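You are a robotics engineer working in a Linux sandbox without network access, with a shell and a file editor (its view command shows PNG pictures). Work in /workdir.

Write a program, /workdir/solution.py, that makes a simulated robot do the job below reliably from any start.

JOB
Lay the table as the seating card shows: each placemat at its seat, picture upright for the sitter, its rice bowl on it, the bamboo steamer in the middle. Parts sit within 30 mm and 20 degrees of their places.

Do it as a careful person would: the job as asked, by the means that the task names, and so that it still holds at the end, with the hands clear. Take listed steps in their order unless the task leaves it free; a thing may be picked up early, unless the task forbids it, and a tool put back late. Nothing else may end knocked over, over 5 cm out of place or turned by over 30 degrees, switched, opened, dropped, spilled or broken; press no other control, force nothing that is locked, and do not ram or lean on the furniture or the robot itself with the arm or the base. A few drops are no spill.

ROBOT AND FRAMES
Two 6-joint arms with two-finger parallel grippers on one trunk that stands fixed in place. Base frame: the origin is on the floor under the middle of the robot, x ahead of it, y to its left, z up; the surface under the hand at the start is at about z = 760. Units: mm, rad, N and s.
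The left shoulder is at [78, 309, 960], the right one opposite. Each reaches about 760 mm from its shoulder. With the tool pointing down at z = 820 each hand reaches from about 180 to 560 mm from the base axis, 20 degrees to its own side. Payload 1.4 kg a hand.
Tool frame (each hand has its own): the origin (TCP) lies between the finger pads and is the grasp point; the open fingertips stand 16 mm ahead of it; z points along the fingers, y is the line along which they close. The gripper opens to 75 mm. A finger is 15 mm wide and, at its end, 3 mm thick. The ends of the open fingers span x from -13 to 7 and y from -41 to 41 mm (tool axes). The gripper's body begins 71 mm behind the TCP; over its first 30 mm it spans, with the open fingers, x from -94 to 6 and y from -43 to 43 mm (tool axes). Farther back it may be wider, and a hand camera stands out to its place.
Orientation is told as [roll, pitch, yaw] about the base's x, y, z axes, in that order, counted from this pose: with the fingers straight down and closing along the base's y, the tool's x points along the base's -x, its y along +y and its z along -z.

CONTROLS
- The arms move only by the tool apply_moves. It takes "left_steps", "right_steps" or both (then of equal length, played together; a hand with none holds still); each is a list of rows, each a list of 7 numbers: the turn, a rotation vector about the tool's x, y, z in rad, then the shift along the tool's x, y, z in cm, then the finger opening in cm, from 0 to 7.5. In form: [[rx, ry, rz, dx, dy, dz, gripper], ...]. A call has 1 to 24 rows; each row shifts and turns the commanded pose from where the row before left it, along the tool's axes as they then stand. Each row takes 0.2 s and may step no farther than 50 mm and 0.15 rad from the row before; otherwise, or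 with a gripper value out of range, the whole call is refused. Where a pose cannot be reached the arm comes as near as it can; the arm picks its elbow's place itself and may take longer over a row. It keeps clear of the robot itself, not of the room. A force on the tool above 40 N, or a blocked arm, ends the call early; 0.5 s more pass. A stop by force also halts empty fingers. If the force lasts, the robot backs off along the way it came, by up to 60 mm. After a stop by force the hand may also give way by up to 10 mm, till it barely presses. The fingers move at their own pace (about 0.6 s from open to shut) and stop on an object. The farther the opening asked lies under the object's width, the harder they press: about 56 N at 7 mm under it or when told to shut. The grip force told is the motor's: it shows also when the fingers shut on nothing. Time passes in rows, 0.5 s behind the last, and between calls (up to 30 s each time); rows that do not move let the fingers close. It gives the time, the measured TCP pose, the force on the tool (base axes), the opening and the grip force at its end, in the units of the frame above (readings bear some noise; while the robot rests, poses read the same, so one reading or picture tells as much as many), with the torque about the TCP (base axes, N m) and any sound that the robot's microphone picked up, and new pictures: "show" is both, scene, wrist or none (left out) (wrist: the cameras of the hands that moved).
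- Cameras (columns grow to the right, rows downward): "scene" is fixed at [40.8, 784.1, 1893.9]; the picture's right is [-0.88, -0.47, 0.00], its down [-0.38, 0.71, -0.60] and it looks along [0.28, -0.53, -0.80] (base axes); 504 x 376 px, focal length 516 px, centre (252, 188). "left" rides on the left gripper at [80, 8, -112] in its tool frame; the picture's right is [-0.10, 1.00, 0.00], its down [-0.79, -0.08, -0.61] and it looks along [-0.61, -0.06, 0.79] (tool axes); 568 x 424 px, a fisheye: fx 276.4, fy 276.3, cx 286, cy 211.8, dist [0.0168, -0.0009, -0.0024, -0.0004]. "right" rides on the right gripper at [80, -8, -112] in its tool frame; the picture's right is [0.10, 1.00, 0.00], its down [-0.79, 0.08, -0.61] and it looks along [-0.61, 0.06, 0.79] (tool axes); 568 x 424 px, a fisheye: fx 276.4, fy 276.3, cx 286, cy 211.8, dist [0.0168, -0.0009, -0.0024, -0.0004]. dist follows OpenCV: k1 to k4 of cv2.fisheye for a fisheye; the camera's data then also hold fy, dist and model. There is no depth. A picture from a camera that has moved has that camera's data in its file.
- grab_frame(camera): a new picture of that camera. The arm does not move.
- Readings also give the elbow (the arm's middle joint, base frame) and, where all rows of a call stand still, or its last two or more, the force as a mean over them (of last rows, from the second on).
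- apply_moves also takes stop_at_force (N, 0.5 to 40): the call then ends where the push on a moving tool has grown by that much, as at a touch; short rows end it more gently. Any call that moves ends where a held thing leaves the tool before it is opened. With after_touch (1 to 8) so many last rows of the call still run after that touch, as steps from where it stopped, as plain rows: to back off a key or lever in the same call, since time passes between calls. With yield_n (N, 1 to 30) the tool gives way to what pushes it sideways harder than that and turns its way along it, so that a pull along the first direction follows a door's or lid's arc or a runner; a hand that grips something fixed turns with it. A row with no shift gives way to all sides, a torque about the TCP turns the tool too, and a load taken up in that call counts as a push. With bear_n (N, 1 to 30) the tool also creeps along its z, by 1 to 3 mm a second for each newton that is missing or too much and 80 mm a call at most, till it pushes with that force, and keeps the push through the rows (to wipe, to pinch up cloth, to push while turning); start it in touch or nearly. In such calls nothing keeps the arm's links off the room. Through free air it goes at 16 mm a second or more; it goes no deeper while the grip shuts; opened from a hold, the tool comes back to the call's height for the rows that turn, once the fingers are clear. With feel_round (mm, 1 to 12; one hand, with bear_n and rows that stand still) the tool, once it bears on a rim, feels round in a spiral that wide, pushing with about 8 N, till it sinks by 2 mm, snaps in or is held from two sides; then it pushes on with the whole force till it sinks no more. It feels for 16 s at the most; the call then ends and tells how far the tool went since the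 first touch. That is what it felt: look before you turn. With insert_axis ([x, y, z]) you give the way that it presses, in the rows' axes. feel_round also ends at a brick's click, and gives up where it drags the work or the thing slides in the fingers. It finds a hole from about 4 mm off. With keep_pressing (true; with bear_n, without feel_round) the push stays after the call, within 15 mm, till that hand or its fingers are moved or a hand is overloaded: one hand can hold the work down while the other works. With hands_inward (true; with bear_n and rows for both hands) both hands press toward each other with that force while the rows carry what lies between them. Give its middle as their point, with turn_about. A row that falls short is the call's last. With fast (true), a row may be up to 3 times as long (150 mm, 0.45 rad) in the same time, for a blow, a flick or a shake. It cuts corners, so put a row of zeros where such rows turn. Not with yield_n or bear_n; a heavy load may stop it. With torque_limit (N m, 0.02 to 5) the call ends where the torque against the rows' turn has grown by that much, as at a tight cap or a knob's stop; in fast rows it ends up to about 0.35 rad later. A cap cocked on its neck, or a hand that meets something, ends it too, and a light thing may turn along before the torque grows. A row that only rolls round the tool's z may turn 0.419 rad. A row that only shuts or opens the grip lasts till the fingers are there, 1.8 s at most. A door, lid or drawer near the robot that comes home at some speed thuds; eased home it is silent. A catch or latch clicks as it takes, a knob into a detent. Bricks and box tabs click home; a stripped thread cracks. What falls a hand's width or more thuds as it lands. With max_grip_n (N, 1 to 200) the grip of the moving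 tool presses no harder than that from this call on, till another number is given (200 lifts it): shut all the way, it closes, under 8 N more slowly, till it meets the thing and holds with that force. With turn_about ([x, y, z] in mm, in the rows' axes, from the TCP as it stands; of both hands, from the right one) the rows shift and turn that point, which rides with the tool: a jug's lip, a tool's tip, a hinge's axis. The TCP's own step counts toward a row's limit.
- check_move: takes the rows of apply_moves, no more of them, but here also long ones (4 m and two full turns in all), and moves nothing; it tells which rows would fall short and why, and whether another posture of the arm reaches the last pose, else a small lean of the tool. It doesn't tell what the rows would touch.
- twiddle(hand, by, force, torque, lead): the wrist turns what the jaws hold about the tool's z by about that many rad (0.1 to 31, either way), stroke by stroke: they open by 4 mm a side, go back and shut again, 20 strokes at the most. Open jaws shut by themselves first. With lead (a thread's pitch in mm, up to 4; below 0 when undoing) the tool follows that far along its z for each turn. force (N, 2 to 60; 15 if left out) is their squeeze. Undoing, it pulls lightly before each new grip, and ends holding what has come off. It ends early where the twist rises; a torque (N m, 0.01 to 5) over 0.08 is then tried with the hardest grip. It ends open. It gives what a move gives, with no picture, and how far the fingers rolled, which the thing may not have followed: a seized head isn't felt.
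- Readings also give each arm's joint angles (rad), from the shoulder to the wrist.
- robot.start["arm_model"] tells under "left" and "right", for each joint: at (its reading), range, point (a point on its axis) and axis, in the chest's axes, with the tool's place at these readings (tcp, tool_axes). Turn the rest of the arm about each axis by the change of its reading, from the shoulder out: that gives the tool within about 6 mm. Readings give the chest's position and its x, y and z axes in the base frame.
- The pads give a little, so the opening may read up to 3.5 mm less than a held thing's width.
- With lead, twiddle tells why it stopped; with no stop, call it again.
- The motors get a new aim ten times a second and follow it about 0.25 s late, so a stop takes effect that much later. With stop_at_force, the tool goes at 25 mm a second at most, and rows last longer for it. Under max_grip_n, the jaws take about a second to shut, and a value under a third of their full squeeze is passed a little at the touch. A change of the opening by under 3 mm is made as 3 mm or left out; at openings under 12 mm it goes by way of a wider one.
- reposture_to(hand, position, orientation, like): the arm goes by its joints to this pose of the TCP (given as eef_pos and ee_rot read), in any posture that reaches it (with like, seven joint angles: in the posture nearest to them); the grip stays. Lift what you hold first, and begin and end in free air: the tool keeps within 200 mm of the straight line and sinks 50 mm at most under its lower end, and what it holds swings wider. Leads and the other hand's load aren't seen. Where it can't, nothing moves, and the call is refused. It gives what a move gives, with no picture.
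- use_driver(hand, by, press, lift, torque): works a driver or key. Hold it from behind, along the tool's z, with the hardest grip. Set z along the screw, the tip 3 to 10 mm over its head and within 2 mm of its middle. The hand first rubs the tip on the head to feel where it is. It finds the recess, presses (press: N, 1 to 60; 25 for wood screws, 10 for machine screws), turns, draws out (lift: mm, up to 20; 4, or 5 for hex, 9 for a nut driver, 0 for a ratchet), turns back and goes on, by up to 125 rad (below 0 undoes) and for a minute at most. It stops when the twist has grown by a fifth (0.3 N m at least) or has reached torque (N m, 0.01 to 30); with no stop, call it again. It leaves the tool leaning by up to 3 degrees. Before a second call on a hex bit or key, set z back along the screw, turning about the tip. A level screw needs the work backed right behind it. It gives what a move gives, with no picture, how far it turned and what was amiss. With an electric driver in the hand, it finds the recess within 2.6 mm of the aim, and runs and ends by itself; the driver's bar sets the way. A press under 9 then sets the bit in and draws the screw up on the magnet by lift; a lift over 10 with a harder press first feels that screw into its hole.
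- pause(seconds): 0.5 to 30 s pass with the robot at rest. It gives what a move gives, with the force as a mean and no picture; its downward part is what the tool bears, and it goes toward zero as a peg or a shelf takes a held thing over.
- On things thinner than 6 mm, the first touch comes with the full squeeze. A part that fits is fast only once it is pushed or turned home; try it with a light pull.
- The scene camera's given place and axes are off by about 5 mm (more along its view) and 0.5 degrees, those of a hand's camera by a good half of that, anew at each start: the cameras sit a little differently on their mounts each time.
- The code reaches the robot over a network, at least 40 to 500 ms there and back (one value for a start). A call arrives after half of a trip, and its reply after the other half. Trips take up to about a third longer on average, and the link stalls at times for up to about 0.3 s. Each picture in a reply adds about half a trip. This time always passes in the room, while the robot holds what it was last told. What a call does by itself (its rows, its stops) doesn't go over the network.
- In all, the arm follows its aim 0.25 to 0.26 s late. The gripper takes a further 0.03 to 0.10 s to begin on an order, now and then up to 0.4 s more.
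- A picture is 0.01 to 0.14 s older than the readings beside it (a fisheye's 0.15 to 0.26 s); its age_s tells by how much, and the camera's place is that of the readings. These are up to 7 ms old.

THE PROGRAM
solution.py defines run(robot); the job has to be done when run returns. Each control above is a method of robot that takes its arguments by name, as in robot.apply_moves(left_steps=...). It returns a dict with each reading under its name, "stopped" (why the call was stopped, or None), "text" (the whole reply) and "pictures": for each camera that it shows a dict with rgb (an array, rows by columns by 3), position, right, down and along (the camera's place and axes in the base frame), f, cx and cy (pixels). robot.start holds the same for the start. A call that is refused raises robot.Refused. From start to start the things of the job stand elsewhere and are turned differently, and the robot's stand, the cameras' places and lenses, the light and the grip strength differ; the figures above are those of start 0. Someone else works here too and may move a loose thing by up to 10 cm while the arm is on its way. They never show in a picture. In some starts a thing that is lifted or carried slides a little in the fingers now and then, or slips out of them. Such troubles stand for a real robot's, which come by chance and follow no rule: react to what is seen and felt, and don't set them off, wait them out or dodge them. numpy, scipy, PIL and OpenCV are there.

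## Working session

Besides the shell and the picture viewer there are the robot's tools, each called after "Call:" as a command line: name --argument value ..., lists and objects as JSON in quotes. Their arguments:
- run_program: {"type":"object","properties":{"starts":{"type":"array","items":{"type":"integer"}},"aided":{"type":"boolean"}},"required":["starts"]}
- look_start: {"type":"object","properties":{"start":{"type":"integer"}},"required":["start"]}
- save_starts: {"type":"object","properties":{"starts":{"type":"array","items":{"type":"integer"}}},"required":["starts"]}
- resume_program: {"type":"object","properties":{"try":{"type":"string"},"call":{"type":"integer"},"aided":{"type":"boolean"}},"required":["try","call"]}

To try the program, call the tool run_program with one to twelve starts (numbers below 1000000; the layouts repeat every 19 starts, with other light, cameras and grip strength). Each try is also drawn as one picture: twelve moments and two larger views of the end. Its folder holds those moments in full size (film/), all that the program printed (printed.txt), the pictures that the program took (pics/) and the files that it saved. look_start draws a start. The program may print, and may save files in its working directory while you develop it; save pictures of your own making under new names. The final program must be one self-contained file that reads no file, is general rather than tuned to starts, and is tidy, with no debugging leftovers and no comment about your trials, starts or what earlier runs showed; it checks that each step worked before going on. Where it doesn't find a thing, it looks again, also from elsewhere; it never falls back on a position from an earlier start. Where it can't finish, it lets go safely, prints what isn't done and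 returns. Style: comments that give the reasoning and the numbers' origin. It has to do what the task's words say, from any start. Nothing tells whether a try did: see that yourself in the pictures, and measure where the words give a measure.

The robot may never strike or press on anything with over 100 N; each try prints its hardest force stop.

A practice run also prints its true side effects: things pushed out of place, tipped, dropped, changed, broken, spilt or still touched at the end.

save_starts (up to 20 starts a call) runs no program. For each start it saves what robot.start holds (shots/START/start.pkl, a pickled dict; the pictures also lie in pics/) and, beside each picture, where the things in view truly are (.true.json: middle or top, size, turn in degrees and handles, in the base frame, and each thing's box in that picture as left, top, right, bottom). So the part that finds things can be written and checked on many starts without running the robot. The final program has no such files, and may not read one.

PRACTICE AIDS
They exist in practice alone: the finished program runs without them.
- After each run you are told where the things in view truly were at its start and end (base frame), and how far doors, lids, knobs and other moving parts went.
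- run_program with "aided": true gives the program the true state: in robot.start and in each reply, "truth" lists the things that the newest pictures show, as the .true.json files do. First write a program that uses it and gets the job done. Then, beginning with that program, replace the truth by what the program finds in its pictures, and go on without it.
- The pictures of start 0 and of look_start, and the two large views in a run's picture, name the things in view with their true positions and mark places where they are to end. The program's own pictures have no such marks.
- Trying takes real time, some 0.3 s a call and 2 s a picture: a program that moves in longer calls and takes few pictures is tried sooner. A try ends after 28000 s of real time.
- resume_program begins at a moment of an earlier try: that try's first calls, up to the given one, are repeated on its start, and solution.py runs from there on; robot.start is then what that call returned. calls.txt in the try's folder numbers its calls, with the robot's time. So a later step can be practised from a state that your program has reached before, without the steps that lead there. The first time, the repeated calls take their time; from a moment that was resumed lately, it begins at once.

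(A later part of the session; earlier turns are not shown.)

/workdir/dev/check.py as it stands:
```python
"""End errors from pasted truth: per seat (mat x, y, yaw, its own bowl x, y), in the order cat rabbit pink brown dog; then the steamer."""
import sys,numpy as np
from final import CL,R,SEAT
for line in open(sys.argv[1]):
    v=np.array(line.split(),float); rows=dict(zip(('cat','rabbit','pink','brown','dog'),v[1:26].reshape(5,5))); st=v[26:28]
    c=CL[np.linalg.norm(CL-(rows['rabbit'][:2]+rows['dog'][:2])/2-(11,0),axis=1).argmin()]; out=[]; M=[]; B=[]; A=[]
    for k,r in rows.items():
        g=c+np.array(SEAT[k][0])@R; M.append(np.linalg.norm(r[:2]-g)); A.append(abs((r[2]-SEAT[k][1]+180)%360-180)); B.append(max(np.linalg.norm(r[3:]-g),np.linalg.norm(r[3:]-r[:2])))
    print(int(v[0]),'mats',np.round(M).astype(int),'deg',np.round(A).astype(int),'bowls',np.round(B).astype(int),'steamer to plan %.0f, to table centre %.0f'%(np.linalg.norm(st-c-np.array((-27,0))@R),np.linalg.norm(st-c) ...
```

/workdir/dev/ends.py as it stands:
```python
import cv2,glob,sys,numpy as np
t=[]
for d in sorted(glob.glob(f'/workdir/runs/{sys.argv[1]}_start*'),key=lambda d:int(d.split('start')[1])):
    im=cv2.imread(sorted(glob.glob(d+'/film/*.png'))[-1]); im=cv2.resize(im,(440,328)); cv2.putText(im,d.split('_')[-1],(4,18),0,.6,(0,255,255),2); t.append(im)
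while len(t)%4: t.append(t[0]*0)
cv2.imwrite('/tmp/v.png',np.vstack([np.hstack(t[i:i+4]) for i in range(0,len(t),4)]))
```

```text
truly, at the end (base frame, mm): cat placemat middle [330.0, -40.0, 762.0], turned -88.0 degrees; rice bowl middle [326.0, -40.0, 793.0], turned -149.0 degrees; rabbit placemat middle [525.0, 486.0, 762.0], turned 176.0 degrees; rice bowl middle [523.0, 482.0, 793.0], turned 179.0 degrees; pink bear placemat middle [698.0, 266.0, 762.0], turned 93.0 degrees; rice bowl middle [691.0, 268.0, 793.0], turned 76.0 degrees; brown bear placemat middle [723.0, -287.0, 762.0], turned 84.0 degrees; rice bowl middle [717.0, -284.0, 793.0], turned -3.0 degrees; dog placemat middle [590.0, -506.0, 762.0], turned 5.0 degrees; rice bowl middle [585.0, -507.0, 793.0], turned 54.0 degrees; bamboo steamer middle [552.0, -22.0, 786.0], turned -102.0 degrees
Next: park a bowl, [547. 320.] to [284. 496.]
Next: park a bowl, [ 377. -472.] to [ 388. -359.]
Next: park a steamer, [ 588. -394.] to [ 390. -539.]
Next: ease the card off a seat
Next: ease the card off a seat
Next: ease the card off a seat
Next: ease the card off a seat
Next: ease the card off a seat
Next: peel a mat off, [484. -13.] to [346.  24.]
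Next: skim a mat off, [525.  79.] to [503. 111.]
Next: skim a mat off, [492. 156.] to [507. 192.]
Next: peel a mat off, [534. 243.] to [547. 368.]
Next: drag a mat to its seat, [560. 360.] to [524. 478.]
Next: drag a mat to its seat, [519. 187.] to [691. 282.]
Next: drag a mat to its seat, [674. 252.] to [692. 268.]
Next: drag a mat to its seat, [535. 487.] to [524. 478.]
Next: peel a mat off, [528. -83.] to [552.  71.]
Next: drag a mat aside, [ 506. -106.] to [ 475. -143.]
Next: drag a mat to its seat, [536.  66.] to [ 658. -253.]
Next: drag a mat to its seat, [ 654. -227.] to [ 587. -513.]
Next: drag a mat to its seat, [351.   4.] to [573.  25.]
Next: drag a mat to its seat, [576.  36.] to [ 645. -104.]
Next: drag a mat to its seat, [653. -86.] to [ 667. -236.]
Next: drag a mat to its seat, [ 682. -234.] to [ 726. -286.]
Next: drag a mat to its seat, [ 588. -497.] to [ 587. -513.]
Next: drag a mat to its seat, [ 463. -147.] to [327. -32.]
Next: drag a mat to its seat, [340. -35.] to [327. -32.]
Next: set a bowl in its place, [ 384. -365.] to [ 723. -285.]
Next: set a bowl in its place, [273. 507.] to [693. 264.]
Next: set a bowl in its place, [ 312. -239.] to [ 588. -511.]
Next: set a bowl in its place, [355. 368.] to [524. 478.]
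Next: set a bowl in its place, [320. 204.] to [328. -40.]
Next: set a bowl in its place, [313. -43.] to [328. -37.]
Next: set a steamer in its place, [ 396. -534.] to [548. -18.]
The table is laid.

start 117: the program ran to its end; ended at 1181 s after 561 calls; force stops 0; side effects: none; picture: runs/044_start117/film.png
truly, at the start (base frame, mm): cat placemat middle [474.0, -163.0, 762.0], turned -23.0 degrees; rice bowl middle [258.0, 190.0, 789.0], turned 66.0 degrees; rabbit placemat middle [513.0, 23.0, 766.0], turned -153.0 degrees; rice bowl middle [273.0, 350.0, 789.0], turned 100.0 degrees; pink bear placemat middle [522.0, 25.0, 762.0], turned 92.0 degrees; rice bowl middle [492.0, 275.0, 789.0], turned -89.0 degrees; brown bear placemat middle [460.0, -83.0, 770.0], turned -161.0 degrees; rice bowl middle [258.0, -485.0, 789.0], turned 34.0 degrees; dog placemat middle [494.0, -149.0, 766.0], turned 52.0 degrees; rice bowl middle [263.0, -238.0, 789.0], turned 5.0 degrees; bamboo steamer middle [491.0, -403.0, 786.0], turned -154.0 degrees
truly, at the end (base frame, mm): cat placemat middle [284.0, -80.0, 762.0], turned -84.0 degrees; rice bowl middle [286.0, -72.0, 793.0], turned 30.0 degrees; rabbit placemat middle [481.0, 430.0, 762.0], turned -179.0 degrees; rice bowl middle [481.0, 428.0, 793.0], turned 55.0 degrees; pink bear placemat middle [647.0, 215.0, 762.0], turned 93.0 degrees; rice bowl middle [643.0, 220.0, 793.0], turned 170.0 degrees; brown bear placemat middle [666.0, -327.0, 762.0], turned 100.0 degrees; rice bowl middle [669.0, -322.0, 793.0], turned -33.0 degrees; dog placemat middle [541.0, -563.0, 762.0], turned -2.0 degrees; rice bowl middle [535.0, -559.0, 793.0], turned 86.0 degrees; bamboo steamer middle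 [500.0, -63.0, 786.0], turned 170.0 degrees
Next: park a bowl, [492. 277.] to [336. 480.]
Next: park a bowl, [ 258. -484.] to [ 302. -594.]
Next: park a steamer, [ 490. -401.] to [ 321. -412.]
Next: ease the card off a seat
Next: ease the card off a seat
Next: peel a mat off, [457. -81.] to [358. -24.]
Next: peel a mat off, [ 491. -147.] to [ 612. -232.]
Next: skim a mat off, [514.  23.] to [530.   5.]
Next: peel a mat off, [527. -31.] to [604. -75.]
Next: drag a mat to its seat, [ 626. -235.] to [ 540. -555.]
Next: drag a mat to its seat, [ 544. -571.] to [ 540. -555.]
Next: peel a mat off, [368. -42.] to [335. -32.]
Next: peel a mat off, [602. -68.] to [ 602. -305.]
Next: drag a mat to its seat, [523.  25.] to [648. 223.]
Next: drag a mat aside, [ 476. -162.] to [ 446. -174.]
Next: drag a mat to its seat, [ 637. -328.] to [495.  97.]
Next: drag a mat to its seat, [483.  57.] to [479. 434.]
Next: drag a mat to its seat, [331. -19.] to [604. -94.]
Next: drag a mat to its seat, [595. -89.] to [ 624. -292.]
Next: drag a mat to its seat, [ 625. -296.] to [ 669. -329.]
Next: turn a mat, [479. 416.] to [495. 340.]
Next: drag a mat to its seat, [490. 328.] to [479. 434.]
Next: drag a mat to its seat, [ 435. -169.] to [357. -97.]
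Next: drag a mat to its seat, [ 381. -109.] to [280. -75.]
Next: set a bowl in its place, [ 301. -592.] to [ 674. -326.]
Next: set a bowl in its place, [339. 478.] to [648. 220.]
Next: set a bowl in its place, [ 265. -237.] to [ 542. -557.]
Next: set a bowl in its place, [271. 353.] to [480. 433.]
Next: set a bowl in its place, [256. 192.] to [282. -77.]
Next: set a bowl in its place, [292. -69.] to [282. -79.]
Next: set a steamer in its place, [ 322. -410.] to [502. -62.]
The table is laid.

start 118: the program ran to its end; ended at 1013 s after 580 calls; force stops 0; side effects: none; picture: runs/044_start118/film.png
truly, at the start (base frame, mm): cat placemat middle [502.0, -114.0, 762.0], turned -27.0 degrees; rice bowl middle [295.0, 177.0, 789.0], turned 64.0 degrees; rabbit placemat middle [554.0, 69.0, 766.0], turned -157.0 degrees; rice bowl middle [317.0, 403.0, 789.0], turned -98.0 degrees; pink bear placemat middle [563.0, 70.0, 762.0], turned 88.0 degrees; rice bowl middle [505.0, 273.0, 789.0], turned 176.0 degrees; brown bear placemat middle [493.0, -33.0, 770.0], turned -165.0 degrees; rice bowl middle [352.0, -477.0, 789.0], turned -166.0 degrees; dog placemat middle [523.0, -101.0, 766.0], turned 48.0 degrees; rice bowl middle [321.0, -243.0, 789.0], turned -91.0 degrees; bamboo steamer middle [576.0, -343.0, 786.0], turned 172.0 degrees
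truly, at the end (base frame, mm): cat placemat middle [326.0, -24.0, 762.0], turned -91.0 degrees; rice bowl middle [325.0, -29.0, 793.0], turned 49.0 degrees; rabbit placemat middle [533.0, 478.0, 762.0], turned 177.0 degrees; rice bowl middle [528.0, 481.0, 793.0], turned -124.0 degrees; pink bear placemat middle [681.0, 278.0, 762.0], turned 88.0 degrees; rice bowl middle [686.0, 274.0, 793.0], turned 96.0 degrees; brown bear placemat middle [721.0, -280.0, 762.0], turned 86.0 degrees; rice bowl middle [728.0, -280.0, 793.0], turned 127.0 degrees; dog placemat middle [585.0, -515.0, 762.0], turned -2.0 degrees; rice bowl middle [579.0, -508.0, 793.0], turned -27.0 degrees; bamboo steamer middle [552.0, -19.0, 786.0], turned 124.0 degrees
Next: park a bowl, [506. 272.] to [382. 274.]
Next: park a bowl, [ 348. -478.] to [ 317. -580.]
Next: park a steamer, [ 574. -344.] to [ 379. -417.]
Next: ease the card off a seat
Next: ease the card off a seat
Next: ease the card off a seat
Next: ease the card off a seat
Next: peel a mat off, [493. -28.] to [346.  12.]
Next: skim a mat off, [551.  76.] to [529. 108.]
Next: peel a mat off, [510. 148.] to [573. 309.]
Next: drag a mat to its seat, [569. 316.] to [530. 480.]
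Next: drag a mat to its seat, [538. 125.] to [676. 271.]
Next: drag a mat to its seat, [678. 262.] to [678. 279.]
Next: turn a mat, [501. 476.] to [525. 402.]
Next: drag a mat to its seat, [534. 386.] to [530. 480.]
Next: peel a mat off, [519. -96.] to [539.  77.]
Next: drag a mat aside, [ 498. -113.] to [ 454. -142.]
Next: drag a mat aside, [536.  81.] to [528. 162.]
Next: drag a mat aside, [524. 131.] to [517. 182.]
Next: drag a mat aside, [ 463. -145.] to [ 435. -153.]
Next: drag a mat to its seat, [341.   4.] to [578. -25.]
Next: drag a mat to its seat, [579.   2.] to [ 639. -193.]
Next: drag a mat to its seat, [ 656. -183.] to [ 725. -285.]
Next: drag a mat to its seat, [ 432. -153.] to [327. -28.]
Next: drag a mat to its seat, [536. 190.] to [ 536. -166.]
Next: drag a mat to its seat, [ 571. -192.] to [ 583. -513.]
Next: drag a mat to its seat, [338. -35.] to [327. -28.]
Next: set a bowl in its place, [ 307. -576.] to [ 721. -284.]
Next: set a bowl in its place, [ 710. -292.] to [ 721. -284.]
Next: set a bowl in its place, [385. 272.] to [687. 271.]
Next: set a bowl in its place, [ 320. -245.] to [ 582. -515.]
Next: set a bowl in its place, [318. 400.] to [533. 478.]
Next: set a bowl in its place, [296. 177.] to [326. -26.]
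Next: set a steamer in its place, [ 376. -415.] to [549. -16.]
The table is laid.

start 119: the program ran to its end; ended at 1112 s after 561 calls; force stops 0; side effects: none; picture: runs/044_start119/film.png
truly, at the start (base frame, mm): cat placemat middle [431.0, -40.0, 762.0], turned -35.0 degrees; rice bowl middle [249.0, 238.0, 789.0], turned 7.0 degrees; rabbit placemat middle [509.0, 134.0, 766.0], turned -165.0 degrees; rice bowl middle [302.0, 436.0, 789.0], turned -124.0 degrees; pink bear placemat middle [518.0, 134.0, 762.0], turned 80.0 degrees; rice bowl middle [479.0, 362.0, 789.0], turned -78.0 degrees; brown bear placemat middle [434.0, 42.0, 770.0], turned -173.0 degrees; rice bowl middle [300.0, -442.0, 789.0], turned -109.0 degrees; dog placemat middle [454.0, -30.0, 766.0], turned 40.0 degrees; rice bowl middle [268.0, -254.0, 789.0], turned -20.0 degrees; bamboo steamer middle [514.0, -339.0, 786.0], turned 137.0 degrees; seating card middle [707.0, -14.0, 874.0], turned -93.0 degrees
truly, at the end (base frame, mm): cat placemat middle [280.0, 15.0, 762.0], turned -88.0 degrees; rice bowl middle [280.0, 24.0, 793.0], turned -23.0 degrees; rabbit placemat middle [482.0, 521.0, 762.0], turned -177.0 degrees; rice bowl middle [473.0, 529.0, 793.0], turned -136.0 degrees; pink bear placemat middle [648.0, 315.0, 762.0], turned 89.0 degrees; rice bowl middle [650.0, 317.0, 793.0], turned 171.0 degrees; brown bear placemat middle [677.0, -249.0, 762.0], turned 94.0 degrees; rice bowl middle [679.0, -247.0, 793.0], turned 146.0 degrees; dog placemat middle [536.0, -460.0, 762.0], turned 5.0 degrees; rice bowl middle [541.0, -464.0, 793.0], turned 159.0 degrees; bamboo steamer middle [509.0, 33.0, 786.0], turned 23.0 degrees
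Next: park a bowl, [481. 364.] to [329. 576.]
Next: park a bowl, [ 271. -255.] to [ 252. -130.]
Next: park a steamer, [ 513. -337.] to [ 331. -275.]
Next: ease the card off a seat
Next: ease the card off a seat
Next: peel a mat off, [432.  46.] to [372. 106.]
Next: peel a mat off, [374.  77.] to [443. 316.]
Next: peel a mat off, [356. 160.] to [328. 110.]
Next: peel a mat off, [456. -25.] to [530. -96.]
Next: peel a mat off, [510. -16.] to [ 513. -209.]
Next: drag a mat to its seat, [ 539. -213.] to [ 542. -459.]
Next: turn a mat, [ 531. -441.] to [ 474. -477.]
Next: drag a mat to its seat, [ 482. -471.] to [ 542. -459.]
Next: drag a mat aside, [507. 139.] to [520. 237.]
Next: skim a mat off, [510. 224.] to [520. 261.]
Next: peel a mat off, [535. 319.] to [535. 452.]
Next: drag a mat to its seat, [530. 254.] to [648. 319.]
Next: drag a mat to its seat, [645. 298.] to [648. 319.]
Next: drag a mat to its seat, [539. 445.] to [481. 529.]
Next: drag a mat aside, [337. 115.] to [414. 161.]
Next: turn a mat, [432. -41.] to [ 505. -164.]
Next: drag a mat to its seat, [ 510. -134.] to [282.  21.]
Next: drag a mat to its seat, [301.  12.] to [282.  21.]
Next: drag a mat to its seat, [416. 158.] to [ 561. -262.]
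Next: drag a mat to its seat, [ 555. -243.] to [ 680. -246.]
Next: drag a mat to its seat, [ 673. -251.] to [ 680. -246.]
Next: set a bowl in its place, [ 304. -440.] to [ 680. -240.]
Next: set a bowl in its place, [334. 573.] to [650. 318.]
Next: set a bowl in its place, [ 256. -132.] to [ 540. -459.]
Next: set a bowl in its place, [305. 435.] to [483. 525.]
Next: set a bowl in its place, [252. 240.] to [282.  19.]
Did not set a steamer in its place: something is not where it was seen
Next: set a steamer in its place, [ 320. -189.] to [503.  35.]
The table is laid.

start 120: the program ran to its end; ended at 1106 s after 625 calls; force stops 0; side effects: none; picture: runs/044_start120/film.png
truly, at the start (base frame, mm): cat placemat middle [438.0, -56.0, 762.0], turned -39.0 degrees; rice bowl middle [249.0, 155.0, 789.0], turned -92.0 degrees; rabbit placemat middle [526.0, 113.0, 766.0], turned -169.0 degrees; rice bowl middle [266.0, 394.0, 789.0], turned -84.0 degrees; pink bear placemat middle [535.0, 112.0, 762.0], turned 76.0 degrees; rice bowl middle [440.0, 333.0, 789.0], turned -20.0 degrees; brown bear placemat middle [446.0, 26.0, 770.0], turned -177.0 degrees; rice bowl middle [305.0, -460.0, 789.0], turned -143.0 degrees; dog placemat middle [461.0, -47.0, 766.0], turned 36.0 degrees; rice bowl middle [322.0, -248.0, 789.0], turned -88.0 degrees; bamboo steamer middle [541.0, -379.0, 786.0], turned -119.0 degrees
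truly, at the end (base frame, mm): cat placemat middle [272.0, -36.0, 762.0], turned -78.0 degrees; rice bowl middle [280.0, -40.0, 793.0], turned -79.0 degrees; rabbit placemat middle [481.0, 488.0, 762.0], turned 177.0 degrees; rice bowl middle [475.0, 478.0, 793.0], turned -121.0 degrees; pink bear placemat middle [652.0, 285.0, 762.0], turned 92.0 degrees; rice bowl middle [644.0, 281.0, 793.0], turned -120.0 degrees; brown bear placemat middle [685.0, -281.0, 762.0], turned 88.0 degrees; rice bowl middle [684.0, -276.0, 793.0], turned 57.0 degrees; dog placemat middle [540.0, -502.0, 762.0], turned -2.0 degrees; rice bowl middle [526.0, -503.0, 793.0], turned -61.0 degrees; bamboo steamer middle [504.0, -20.0, 786.0], turned 175.0 degrees
Next: park a bowl, [438. 331.] to [326. 524.]
Next: park a bowl, [ 299. -466.] to [ 276. -390.]
Next: park a steamer, [ 539. -384.] to [ 355. -546.]
Next: ease the card off a seat
Next: peel a mat off, [450.  28.] to [454. 277.]
Next: skim a mat off, [546. 153.] to [542. 129.]
Next: peel a mat off, [453. -46.] to [ 544. -150.]
Next: drag a mat to its seat, [ 555. -169.] to [ 533. -510.]
Next: drag a mat to its seat, [ 537. -496.] to [ 533. -510.]
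Next: drag a mat to its seat, [435. -58.] to [277. -27.]
Next: skim a mat off, [540. 127.] to [534. 103.]
Next: peel a mat off, [511.  76.] to [541. -68.]
Next: drag a mat aside, [433. 282.] to [399. 288.]
Next: drag a mat to its seat, [541. 102.] to [593. 292.]
Next: turn a mat, [606. 274.] to [597. 329.]
Next: drag a mat to its seat, [597. 332.] to [645. 278.]
Next: drag a mat aside, [400. 288.] to [341. 265.]
Next: drag a mat aside, [646. 283.] to [688. 314.]
Next: drag a mat to its seat, [541. -72.] to [503. 388.]
Next: drag a mat to its seat, [511. 399.] to [478. 478.]
Next: drag a mat to its seat, [340. 260.] to [509. -77.]
Next: drag a mat to its seat, [505. -97.] to [ 674. -283.]
Next: turn a mat, [ 673. -287.] to [ 621. -291.]
Next: drag a mat to its seat, [ 619. -290.] to [ 674. -283.]
Next: drag a mat to its seat, [695. 315.] to [648. 280.]
Next: set a bowl in its place, [ 271. -392.] to [ 678. -285.]
Next: set a bowl in its place, [ 671. -297.] to [ 678. -285.]
Next: set a bowl in its place, [329. 521.] to [647. 274.]
Next: set a bowl in its place, [ 318. -249.] to [ 532. -506.]
Next: set a bowl in its place, [266. 389.] to [480. 480.]
Next: set a bowl in its place, [248. 156.] to [273. -32.]
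Next: set a bowl in its place, [259. -39.] to [273. -32.]
Next: set a steamer in its place, [ 349. -544.] to [498. -16.]
The table is laid.

start 121: the program ran to its end; ended at 1020 s after 556 calls; force stops 0; side effects: none; picture: runs/044_start121/film.png
truly, at the start (base frame, mm): cat placemat middle [452.0, -56.0, 762.0], turned -27.0 degrees; rice bowl middle [293.0, 231.0, 789.0], turned -100.0 degrees; rabbit placemat middle [501.0, 129.0, 766.0], turned -157.0 degrees; rice bowl middle [280.0, 439.0, 789.0], turned 119.0 degrees; pink bear placemat middle [510.0, 130.0, 762.0], turned 88.0 degrees; rice bowl middle [502.0, 368.0, 789.0], turned -65.0 degrees; brown bear placemat middle [442.0, 26.0, 770.0], turned -165.0 degrees; rice bowl middle [289.0, -417.0, 789.0], turned 146.0 degrees; dog placemat middle [473.0, -42.0, 766.0], turned 48.0 degrees; rice bowl middle [296.0, -248.0, 789.0], turned -72.0 degrees; bamboo steamer middle [504.0, -311.0, 786.0], turned -153.0 degrees
truly, at the end (base frame, mm): cat placemat middle [283.0, 19.0, 762.0], turned -89.0 degrees; rice bowl middle [274.0, 16.0, 793.0], turned -125.0 degrees; rabbit placemat middle [481.0, 531.0, 762.0], turned 179.0 degrees; rice bowl middle [481.0, 525.0, 793.0], turned 85.0 degrees; pink bear placemat middle [649.0, 335.0, 762.0], turned 93.0 degrees; rice bowl middle [646.0, 328.0, 793.0], turned -156.0 degrees; brown bear placemat middle [676.0, -233.0, 762.0], turned 94.0 degrees; rice bowl middle [669.0, -239.0, 793.0], turned -60.0 degrees; dog placemat middle [523.0, -463.0, 762.0], turned -8.0 degrees; rice bowl middle [520.0, -466.0, 793.0], turned 143.0 degrees; bamboo steamer middle [501.0, 32.0, 786.0], turned 158.0 degrees
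Next: park a bowl, [505. 368.] to [331. 574.]
Next: park a bowl, [ 292. -248.] to [ 383. -524.]
Next: park a steamer, [ 503. -314.] to [ 300. -238.]
Next: ease the card off a seat
Next: ease the card off a seat
Next: peel a mat off, [439.  36.] to [349.  88.]
Next: peel a mat off, [349.  67.] to [316.  40.]
Next: skim a mat off, [503. 135.] to [487. 154.]
Next: skim a mat off, [470. 156.] to [486. 192.]
Next: peel a mat off, [473. -39.] to [ 599. -132.]
Next: drag a mat to its seat, [ 602. -134.] to [ 530. -463.]
Next: turn a mat, [ 488. -441.] to [ 543. -306.]
Next: drag a mat to its seat, [ 541. -303.] to [ 530. -463.]
Next: peel a mat off, [511. 236.] to [526. 371.]
Next: drag a mat to its seat, [552. 373.] to [483. 528.]
Next: drag a mat to its seat, [502. 190.] to [651. 333.]
Next: drag a mat to its seat, [657. 340.] to [647. 332.]
Next: turn a mat, [497. 543.] to [506. 473.]
Next: drag a mat to its seat, [511. 463.] to [483. 528.]
Next: drag a mat aside, [450. -55.] to [413. -92.]
Next: drag a mat to its seat, [307.  56.] to [562.  24.]
Next: drag a mat to its seat, [574.  36.] to [ 597. -168.]
Next: drag a mat to its seat, [ 621. -159.] to [ 674. -238.]
Next: drag a mat to its seat, [417. -94.] to [276.  22.]
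Next: drag a mat to its seat, [292.  17.] to [276.  22.]
Next: set a bowl in its place, [ 282. -420.] to [ 673. -239.]
Next: set a bowl in its place, [340. 570.] to [649. 322.]
Next: set a bowl in its place, [ 377. -510.] to [ 522. -465.]
Next: set a bowl in its place, [281. 439.] to [483. 527.]
Next: set a bowl in its place, [293. 230.] to [278.  19.]
Next: set a steamer in its place, [ 298. -244.] to [499.  32.]
The table is laid.

start 122: the program ran to its end; ended at 1264 s after 682 calls; force stops 0; side effects: none; picture: runs/044_start122/film.png
truly, at the start (base frame, mm): cat placemat middle [453.0, -28.0, 762.0], turned -39.0 degrees; rice bowl middle [276.0, 197.0, 789.0], turned 53.0 degrees; rabbit placemat middle [540.0, 142.0, 766.0], turned -169.0 degrees; rice bowl middle [278.0, 382.0, 789.0], turned 54.0 degrees; pink bear placemat middle [549.0, 141.0, 762.0], turned 76.0 degrees; rice bowl middle [494.0, 363.0, 789.0], turned -4.0 degrees; brown bear placemat middle [460.0, 54.0, 770.0], turned -177.0 degrees; rice bowl middle [313.0, -473.0, 789.0], turned 118.0 degrees; dog placemat middle [476.0, -19.0, 766.0], turned 36.0 degrees; rice bowl middle [287.0, -245.0, 789.0], turned 115.0 degrees; bamboo steamer middle [550.0, -336.0, 786.0], turned 130.0 degrees
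truly, at the end (base frame, mm): cat placemat middle [278.0, 33.0, 762.0], turned -89.0 degrees; rice bowl middle [275.0, 30.0, 793.0], turned 43.0 degrees; rabbit placemat middle [482.0, 527.0, 762.0], turned -177.0 degrees; rice bowl middle [480.0, 527.0, 793.0], turned 10.0 degrees; pink bear placemat middle [648.0, 322.0, 762.0], turned 92.0 degrees; rice bowl middle [651.0, 328.0, 793.0], turned -88.0 degrees; brown bear placemat middle [664.0, -232.0, 762.0], turned 94.0 degrees; rice bowl middle [666.0, -235.0, 793.0], turned -82.0 degrees; dog placemat middle [542.0, -454.0, 762.0], turned 4.0 degrees; rice bowl middle [538.0, -458.0, 793.0], turned -64.0 degrees; bamboo steamer middle [501.0, 38.0, 786.0], turned 141.0 degrees
Next: park a bowl, [495. 358.] to [294. 527.]
Next: park a bowl, [ 286. -247.] to [ 248. -127.]
Next: park a steamer, [ 550. -336.] to [ 317. -293.]
Next: ease the card off a seat
Next: ease the card off a seat
Next: peel a mat off, [468.  52.] to [472. 301.]
Next: peel a mat off, [415. 228.] to [417. 271.]
Next: peel a mat off, [538. 125.] to [418. 121.]
Next: park a bowl, [277. 199.] to [240. 213.]
Next: peel a mat off, [570. 151.] to [614. 281.]
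Next: drag a mat to its seat, [610. 281.] to [650. 319.]
Next: peel a mat off, [485. 140.] to [577. 164.]
Next: peel a mat off, [482. -27.] to [ 573. -131.]
Next: peel a mat off, [508. -18.] to [ 560. -195.]
Next: peel a mat off, [551. -30.] to [ 551. -201.]
Next: drag a mat to its seat, [ 571. -198.] to [ 536. -458.]
Next: turn a mat, [ 541. -496.] to [ 532. -382.]
Next: drag a mat to its seat, [ 542. -388.] to [ 536. -458.]
Next: drag a mat to its seat, [456. -31.] to [314.  37.]
Next: drag a mat to its seat, [318.  38.] to [281.  24.]
Next: drag a mat to its seat, [293.  12.] to [281.  24.]
Next: drag a mat aside, [283.  22.] to [260.  24.]
Next: drag a mat aside, [430. 273.] to [383. 161.]
Next: drag a mat aside, [650. 317.] to [663. 376.]
Next: drag a mat to its seat, [575. 150.] to [484. 530.]
Next: turn a mat, [472. 528.] to [479. 436.]
Next: drag a mat to its seat, [480. 428.] to [484. 530.]
Next: drag a mat to its seat, [389. 163.] to [ 623. -233.]
Next: drag a mat to its seat, [ 622. -236.] to [ 665. -236.]
Next: drag a mat to its seat, [661. 368.] to [650. 319.]
Next: drag a mat to its seat, [267.  22.] to [281.  24.]
Next: set a bowl in its place, [ 310. -469.] to [ 672. -234.]
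Next: set a bowl in its place, [ 669. -247.] to [ 672. -234.]
Next: set a bowl in its place, [301. 522.] to [652. 319.]
Next: set a bowl in its place, [ 249. -121.] to [ 539. -457.]
Next: set a bowl in its place, [283. 381.] to [486. 528.]
Next: set a bowl in its place, [247. 213.] to [282.  27.]
Next: set a steamer in its place, [ 320. -293.] to [503.  35.]
The table is laid.

start 123: the program ran to its end; ended at 933 s after 540 calls; force stops 0; side effects: none; picture: runs/044_start123/film.png
truly, at the start (base frame, mm): cat placemat middle [489.0, -97.0, 762.0], turned -20.0 degrees; rice bowl middle [249.0, 236.0, 789.0], turned -160.0 degrees; rabbit placemat middle [517.0, 92.0, 766.0], turned -150.0 degrees; rice bowl middle [244.0, 468.0, 789.0], turned 135.0 degrees; pink bear placemat middle [526.0, 94.0, 762.0], turned 95.0 degrees; rice bowl middle [505.0, 392.0, 789.0], turned -101.0 degrees; brown bear placemat middle [470.0, -17.0, 770.0], turned -158.0 degrees; rice bowl middle [334.0, -442.0, 789.0], turned 169.0 degrees; dog placemat middle [508.0, -81.0, 766.0], turned 55.0 degrees; rice bowl middle [255.0, -241.0, 789.0], turned 79.0 degrees; bamboo steamer middle [520.0, -315.0, 786.0], turned 179.0 degrees
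truly, at the end (base frame, mm): cat placemat middle [287.0, 26.0, 762.0], turned -92.0 degrees; rice bowl middle [273.0, 29.0, 793.0], turned 164.0 degrees; rabbit placemat middle [482.0, 528.0, 762.0], turned -173.0 degrees; rice bowl middle [480.0, 526.0, 793.0], turned 79.0 degrees; pink bear placemat middle [643.0, 321.0, 762.0], turned 94.0 degrees; rice bowl middle [641.0, 317.0, 793.0], turned 0.0 degrees; brown bear placemat middle [681.0, -230.0, 762.0], turned 90.0 degrees; rice bowl middle [683.0, -226.0, 793.0], turned -118.0 degrees; dog placemat middle [540.0, -451.0, 762.0], turned 1.0 degrees; rice bowl middle [529.0, -451.0, 793.0], turned 164.0 degrees; bamboo steamer middle [498.0, 37.0, 786.0], turned 151.0 degrees
Next: park a bowl, [503. 392.] to [330. 357.]
Next: park a bowl, [ 331. -443.] to [ 337. -124.]
Next: park a steamer, [ 514. -312.] to [ 323. -405.]
Next: peel a mat off, [472. -16.] to [332.  64.]
Next: skim a mat off, [520.  89.] to [496. 120.]
Next: skim a mat off, [499. 119.] to [474. 149.]
Next: peel a mat off, [442. 183.] to [500. 326.]
Next: drag a mat to its seat, [478. 333.] to [479. 531.]
Next: drag a mat to its seat, [499. 155.] to [645. 321.]
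Next: drag a mat to its seat, [474. 516.] to [479. 531.]
Next: peel a mat off, [506. -79.] to [528.  85.]
Next: peel a mat off, [544. -60.] to [ 599. -255.]
Next: drag a mat to its seat, [ 606. -260.] to [ 535. -455.]
Next: drag a mat to its seat, [ 548. -441.] to [ 535. -455.]
Next: drag a mat aside, [488. -99.] to [ 434. -249.]
Next: drag a mat to its seat, [353.  34.] to [519. -73.]
Next: turn a mat, [566. -75.] to [449.  13.]
Next: drag a mat to its seat, [448.  15.] to [ 573. -153.]
Next: drag a mat to its seat, [ 564. -122.] to [ 677. -229.]
Next: turn a mat, [ 695. -221.] to [ 626. -278.]
Next: drag a mat to its seat, [ 638. -258.] to [ 677. -229.]
Next: drag a mat to its seat, [ 426. -256.] to [316.  35.]
Next: drag a mat to its seat, [310.  40.] to [279.  26.]
Next: set a bowl in its place, [ 342. -132.] to [ 678. -231.]
Next: set a bowl in its place, [332. 350.] to [641. 320.]
Next: set a bowl in its place, [ 253. -241.] to [ 536. -453.]
Next: set a bowl in its place, [245. 467.] to [481. 529.]
Next: set a bowl in its place, [249. 239.] to [282.  28.]
Next: set a steamer in its place, [ 318. -400.] to [499.  37.]
The table is laid.

start 124: the program ran to its end; ended at 1126 s after 568 calls; force stops 0; side effects: none; picture: runs/044_start124/film.png
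truly, at the start (base frame, mm): cat placemat middle [504.0, -110.0, 762.0], turned -20.0 degrees; rice bowl middle [267.0, 176.0, 789.0], turned -82.0 degrees; rabbit placemat middle [532.0, 79.0, 766.0], turned -150.0 degrees; rice bowl middle [266.0, 371.0, 789.0], turned -37.0 degrees; pink bear placemat middle [541.0, 81.0, 762.0], turned 95.0 degrees; rice bowl middle [494.0, 301.0, 789.0], turned -95.0 degrees; brown bear placemat middle [485.0, -30.0, 770.0], turned -158.0 degrees; rice bowl middle [264.0, -513.0, 789.0], turned -104.0 degrees; dog placemat middle [523.0, -94.0, 766.0], turned 55.0 degrees; rice bowl middle [270.0, -301.0, 789.0], turned 121.0 degrees; bamboo steamer middle [512.0, -362.0, 786.0], turned 144.0 degrees
truly, at the end (base frame, mm): cat placemat middle [284.0, -27.0, 762.0], turned -87.0 degrees; rice bowl middle [270.0, -29.0, 793.0], turned -103.0 degrees; rabbit placemat middle [477.0, 484.0, 762.0], turned -176.0 degrees; rice bowl middle [476.0, 475.0, 793.0], turned -70.0 degrees; pink bear placemat middle [649.0, 258.0, 762.0], turned 93.0 degrees; rice bowl middle [644.0, 262.0, 793.0], turned 166.0 degrees; brown bear placemat middle [674.0, -292.0, 762.0], turned 95.0 degrees; rice bowl middle [674.0, -292.0, 793.0], turned 75.0 degrees; dog placemat middle [537.0, -511.0, 762.0], turned -5.0 degrees; rice bowl middle [531.0, -508.0, 793.0], turned 72.0 degrees; bamboo steamer middle [493.0, -14.0, 786.0], turned 168.0 degrees
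Next: park a bowl, [492. 300.] to [307. 507.]
Next: park a bowl, [ 266. -302.] to [ 326. -383.]
Next: park a steamer, [ 504. -364.] to [ 316. -214.]
Could not park a steamer: the fingers missed the steamer's rim
Next: park a steamer, [ 542. -447.] to [ 316. -214.]
Next: peel a mat off, [488. -29.] to [350.   8.]
Next: drag a mat to its seat, [532.  78.] to [479. 479.]
Next: drag a mat to its seat, [470. 499.] to [479. 479.]
Next: peel a mat off, [523. -93.] to [544.  81.]
Next: skim a mat off, [481. 474.] to [498. 439.]
Next: peel a mat off, [525. 395.] to [587. 288.]
Next: drag a mat aside, [592. 281.] to [450. 264.]
Next: drag a mat to its seat, [496. 454.] to [645. 267.]
Next: drag a mat to its seat, [451. 260.] to [479. 479.]
Next: drag a mat aside, [532.  87.] to [464. 195.]
Next: drag a mat aside, [443. 153.] to [443. 214.]
Next: drag a mat aside, [447. 210.] to [432. 233.]
Next: drag a mat aside, [345.   4.] to [483.  66.]
Next: park a steamer, [ 312. -219.] to [ 277. -226.]
Next: drag a mat to its seat, [ 500. -110.] to [328. -46.]
Next: drag a mat to its seat, [327. -49.] to [276. -28.]
Next: drag a mat to its seat, [478.  73.] to [ 658. -308.]
Next: turn a mat, [ 628. -303.] to [ 522. -313.]
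Next: drag a mat to its seat, [ 530. -314.] to [ 669. -292.]
Next: drag a mat to its seat, [436. 235.] to [ 483. -170.]
Next: drag a mat to its seat, [ 463. -188.] to [ 533. -509.]
Next: drag a mat to its seat, [ 533. -523.] to [ 533. -509.]
Next: set a bowl in its place, [ 258. -511.] to [ 672. -289.]
Next: set a bowl in its place, [314. 500.] to [646. 261.]
Next: set a bowl in its place, [ 319. -386.] to [ 533. -510.]
Next: set a bowl in its place, [265. 369.] to [478. 480.]
Next: set a bowl in its place, [266. 175.] to [279. -28.]
Next: set a steamer in its place, [ 276. -234.] to [498. -16.]
The table is laid.
```

```bash
cd /workdir; cat > dev/end044.txt <<'E'
105 284 -33 -85 274 -32 482 470 -175 477 466 643 265 93 641 261 673 -293 96 675 -285 541 -503 8 535 -507 495 -17
114 329 -15 -81 326 -18 528 469 -174 525 464 696 268 90 691 258 733 -275 102 723 -285 583 -503 1 574 -509 548 -19
115 329 -21 -81 329 -25 531 479 -175 527 481 682 273 89 687 270 728 -278 94 720 -277 586 -508 -9 583 -515 554 -15
116 330 -40 -88 326 -40 525 486 176 523 482 698 266 93 691 268 723 -287 84 717 -284 590 -506 5 585 -507 552 -22
117 284 -80 -84 286 -72 481 430 -179 481 428 647 215 93 643 220 666 -327 100 669 -322 541 -563 -2 535 -559 500 -63
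118 326 -24 -91 325 -29 533 478 177 528 481 681 278 88 686 274 721 -280 86 728 -280 585 -515 -2 579 -508 552 -19
119 280 15 -88 280 24 482 521 -177 473 529 648 315 89 650 317 677 -249 94 679 -247 536 -460 5 541 -464 509 33
120 272 -36 -78 280 -40 481 488 177 475 478 652 285 92 644 281 685 -281 88 684 -276 540 -502 -2 526 -503 504 -20
121 283 19 -89 274 16 481 531 179 481 525 649 335 93 646 328 676 -233 94 669 -239 523 -463 -8 520 -466 501 32
122 278 33 -89 275 30 482 527 -177 480 527 648 322 92 651 328 664 -232 94 666 -235 542 -454 4 538 -458 501 38
123 287 26 -92 273 29 482 528 -173 480 526 643 321 94 641 317 681 -230 90 683 -226 540 -451 1 529 -451 498 37
124 284 -27 -87 270 -29 477 484 -176 476 475 649 258 93 644 262 674 -292 95 674 -292 537 -511 -5 531 -508 493 -14
E
cd dev; python3 check.py end044.txt; cd ..; python3 dev/ends.py 044; cmp solution.py dev/solution_044.py && cmp solution.py runs/044_start124/solution.py && echo same file; grep -c "" solution.py; grep -n -i -E "DBG|truth|open\(|pickle|start ?[0-9]+|run 0|trial run" solution.py; grep -h -E "^(Could not|Did not|Stopped|A move|Not done)" runs/044_start*/printed.txt | cut -c1-130
```

```text
105 mats [ 6 10  6 12  9] deg [2 2 0 3 5] bowls [10 14 11  8  7] steamer to plan 2, to table centre 25
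114 mats [11 14  4  8  5] deg [6 3 3 9 2] bowls [ 8 19 15 14 12] steamer to plan 9, to table centre 21
115 mats [ 5  4 13  2  0] deg [ 6  2  4  1 12] bowls [4 4 9 8 8] steamer to plan 13, to table centre 14
116 mats [14  5  7  8  5] deg [1 7 0 9 2] bowls [14  5  7 11  5] steamer to plan 14, to table centre 19
117 mats [ 3  2  4 17  2] deg [3 2 0 7 5] bowls [ 9  2  7 17  7] steamer to plan 7, to table centre 22
118 mats [ 2  6 16  6  7] deg [4 6 5 7 5] bowls [ 5  6 10  7  9] steamer to plan 12, to table centre 17
119 mats [13 16 11 23  6] deg [1 0 4 1 2] bowls [ 9 12 10 21 11] steamer to plan 18, to table centre 14
120 mats [10  8 16  6  9] deg [9 6 1 5 5] bowls [11 12 12  9 14] steamer to plan 11, to table centre 17
121 mats [10  6  9  7 17] deg [ 2  4  0  1 11] bowls [13 12  8 16 21] steamer to plan 12, to table centre 21
122 mats [ 5 10  4 16  4] deg [2 0 1 1 1] bowls [ 5 10  7 16  6] steamer to plan 8, to table centre 19
123 mats [8 9 7 4 4] deg [5 4 1 3 2] bowls [14 11 11  4 11] steamer to plan 6, to table centre 23
124 mats [ 5  6 11 10  1] deg [0 1 0 2 8] bowls [14  9  8 10  7] steamer to plan 3, to table centre 27
same file
2025
Could not peel a mat off: right arm: stopped in row 5 (right hand): the force on the tool passed its limit at 40 N (the readings a
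Could not peel a mat off: left arm: stopped in row 6 (left hand): the force on the tool passed its limit at 40 N (the readings are
Did not set a steamer in its place: something is not where it was seen
Could not park a steamer: the fingers missed the steamer's rim
```

View /tmp/v.png

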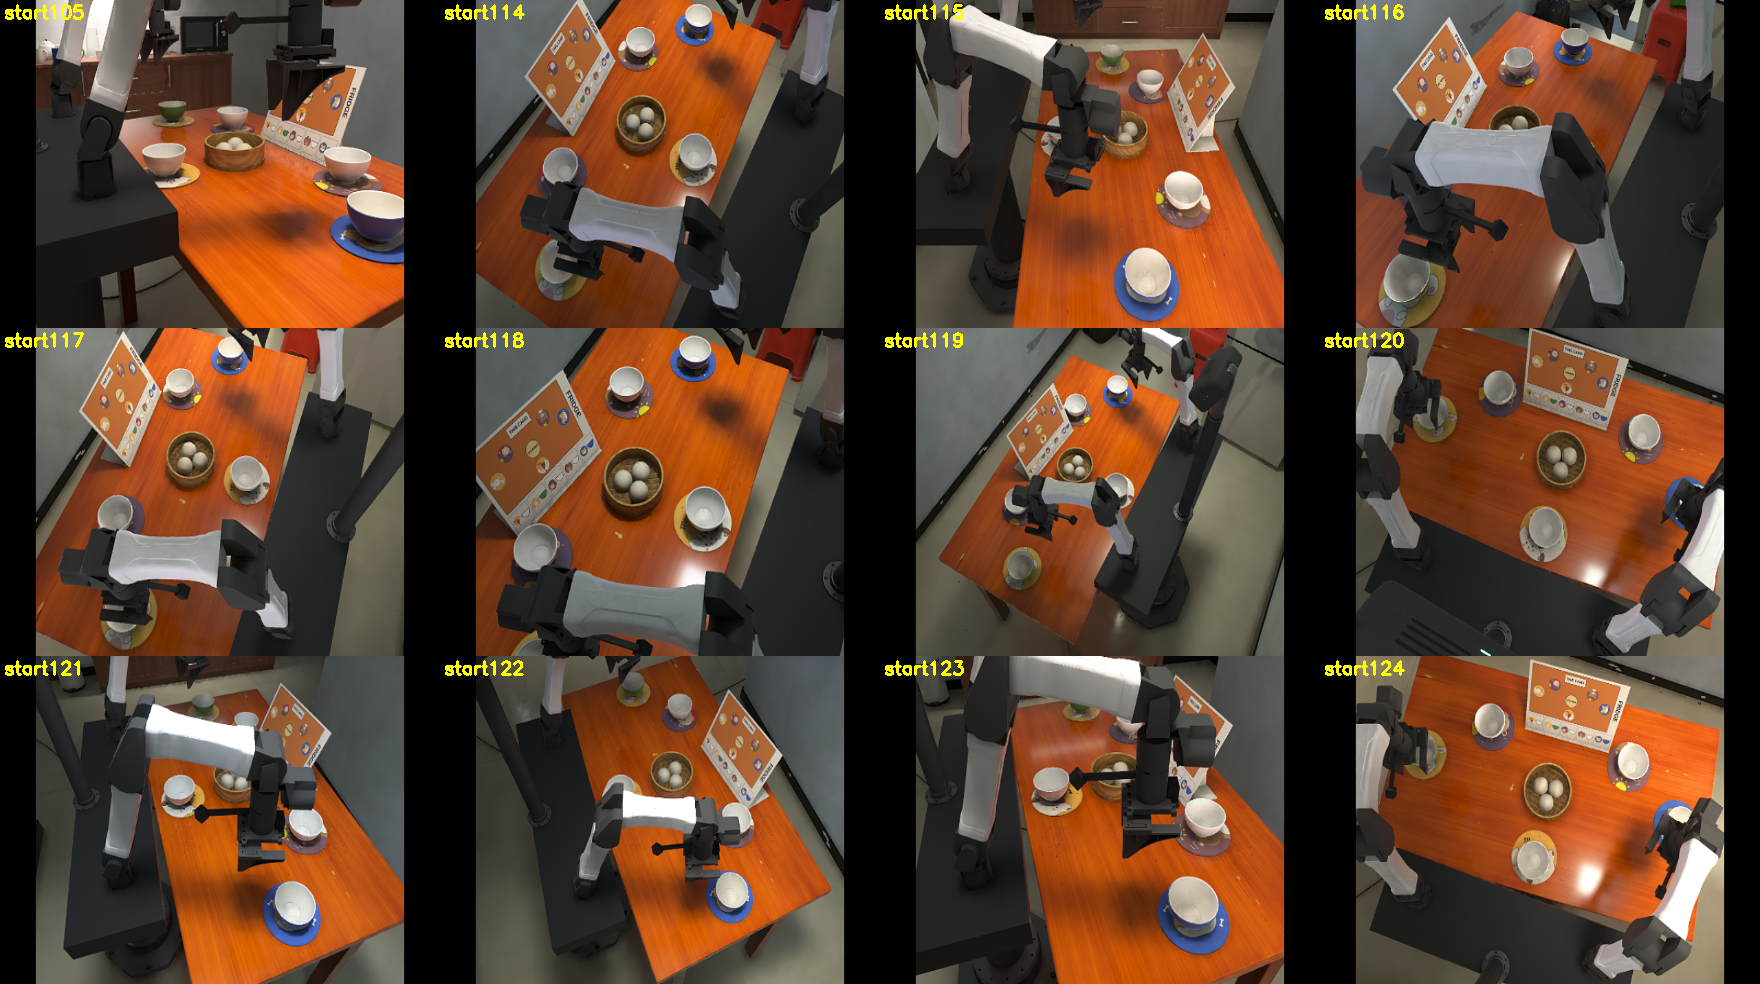

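View /workdir/runs/044_start124/film.png

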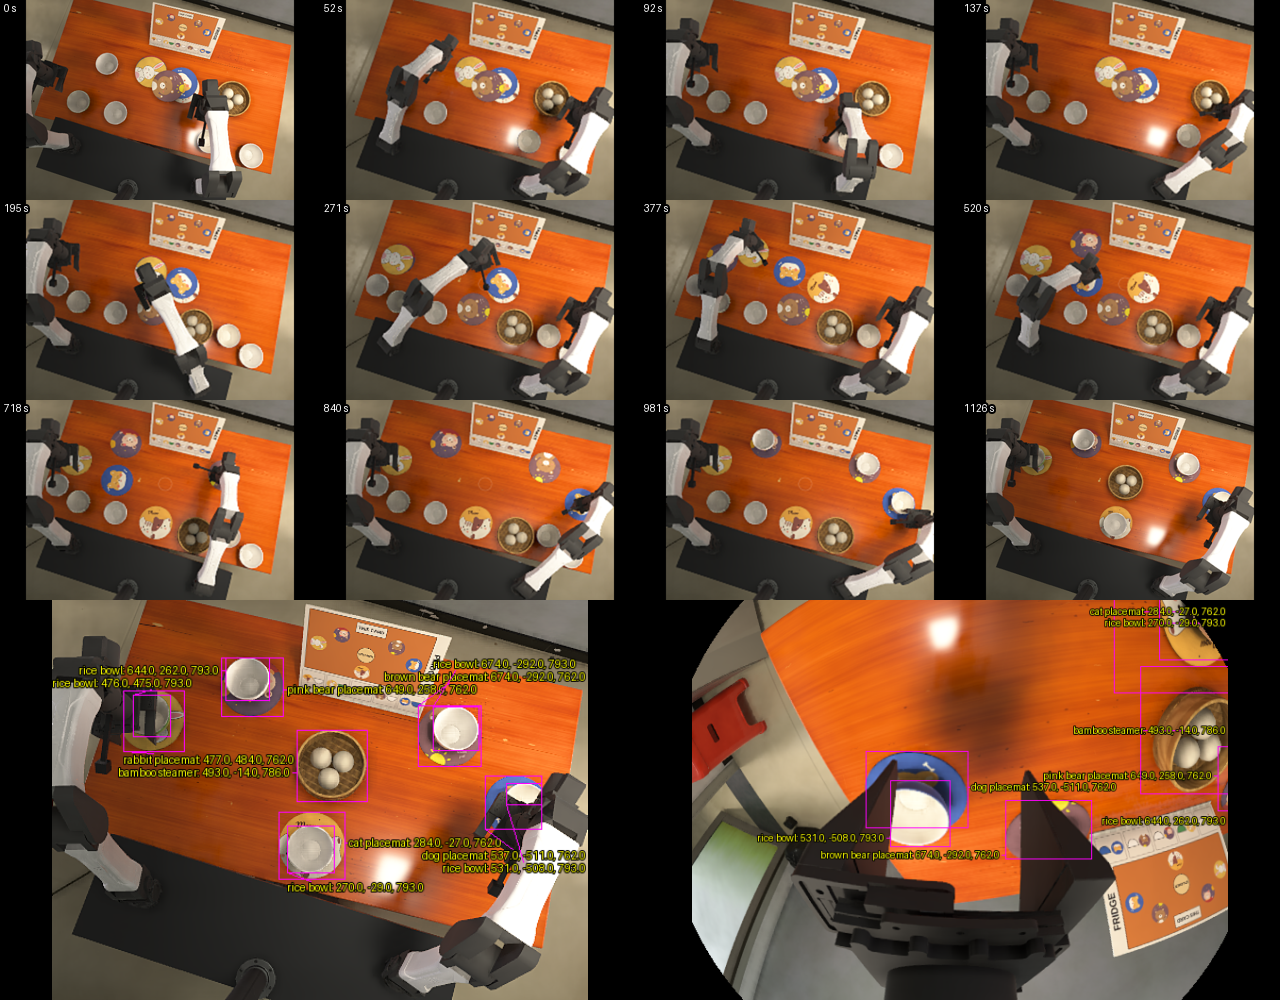

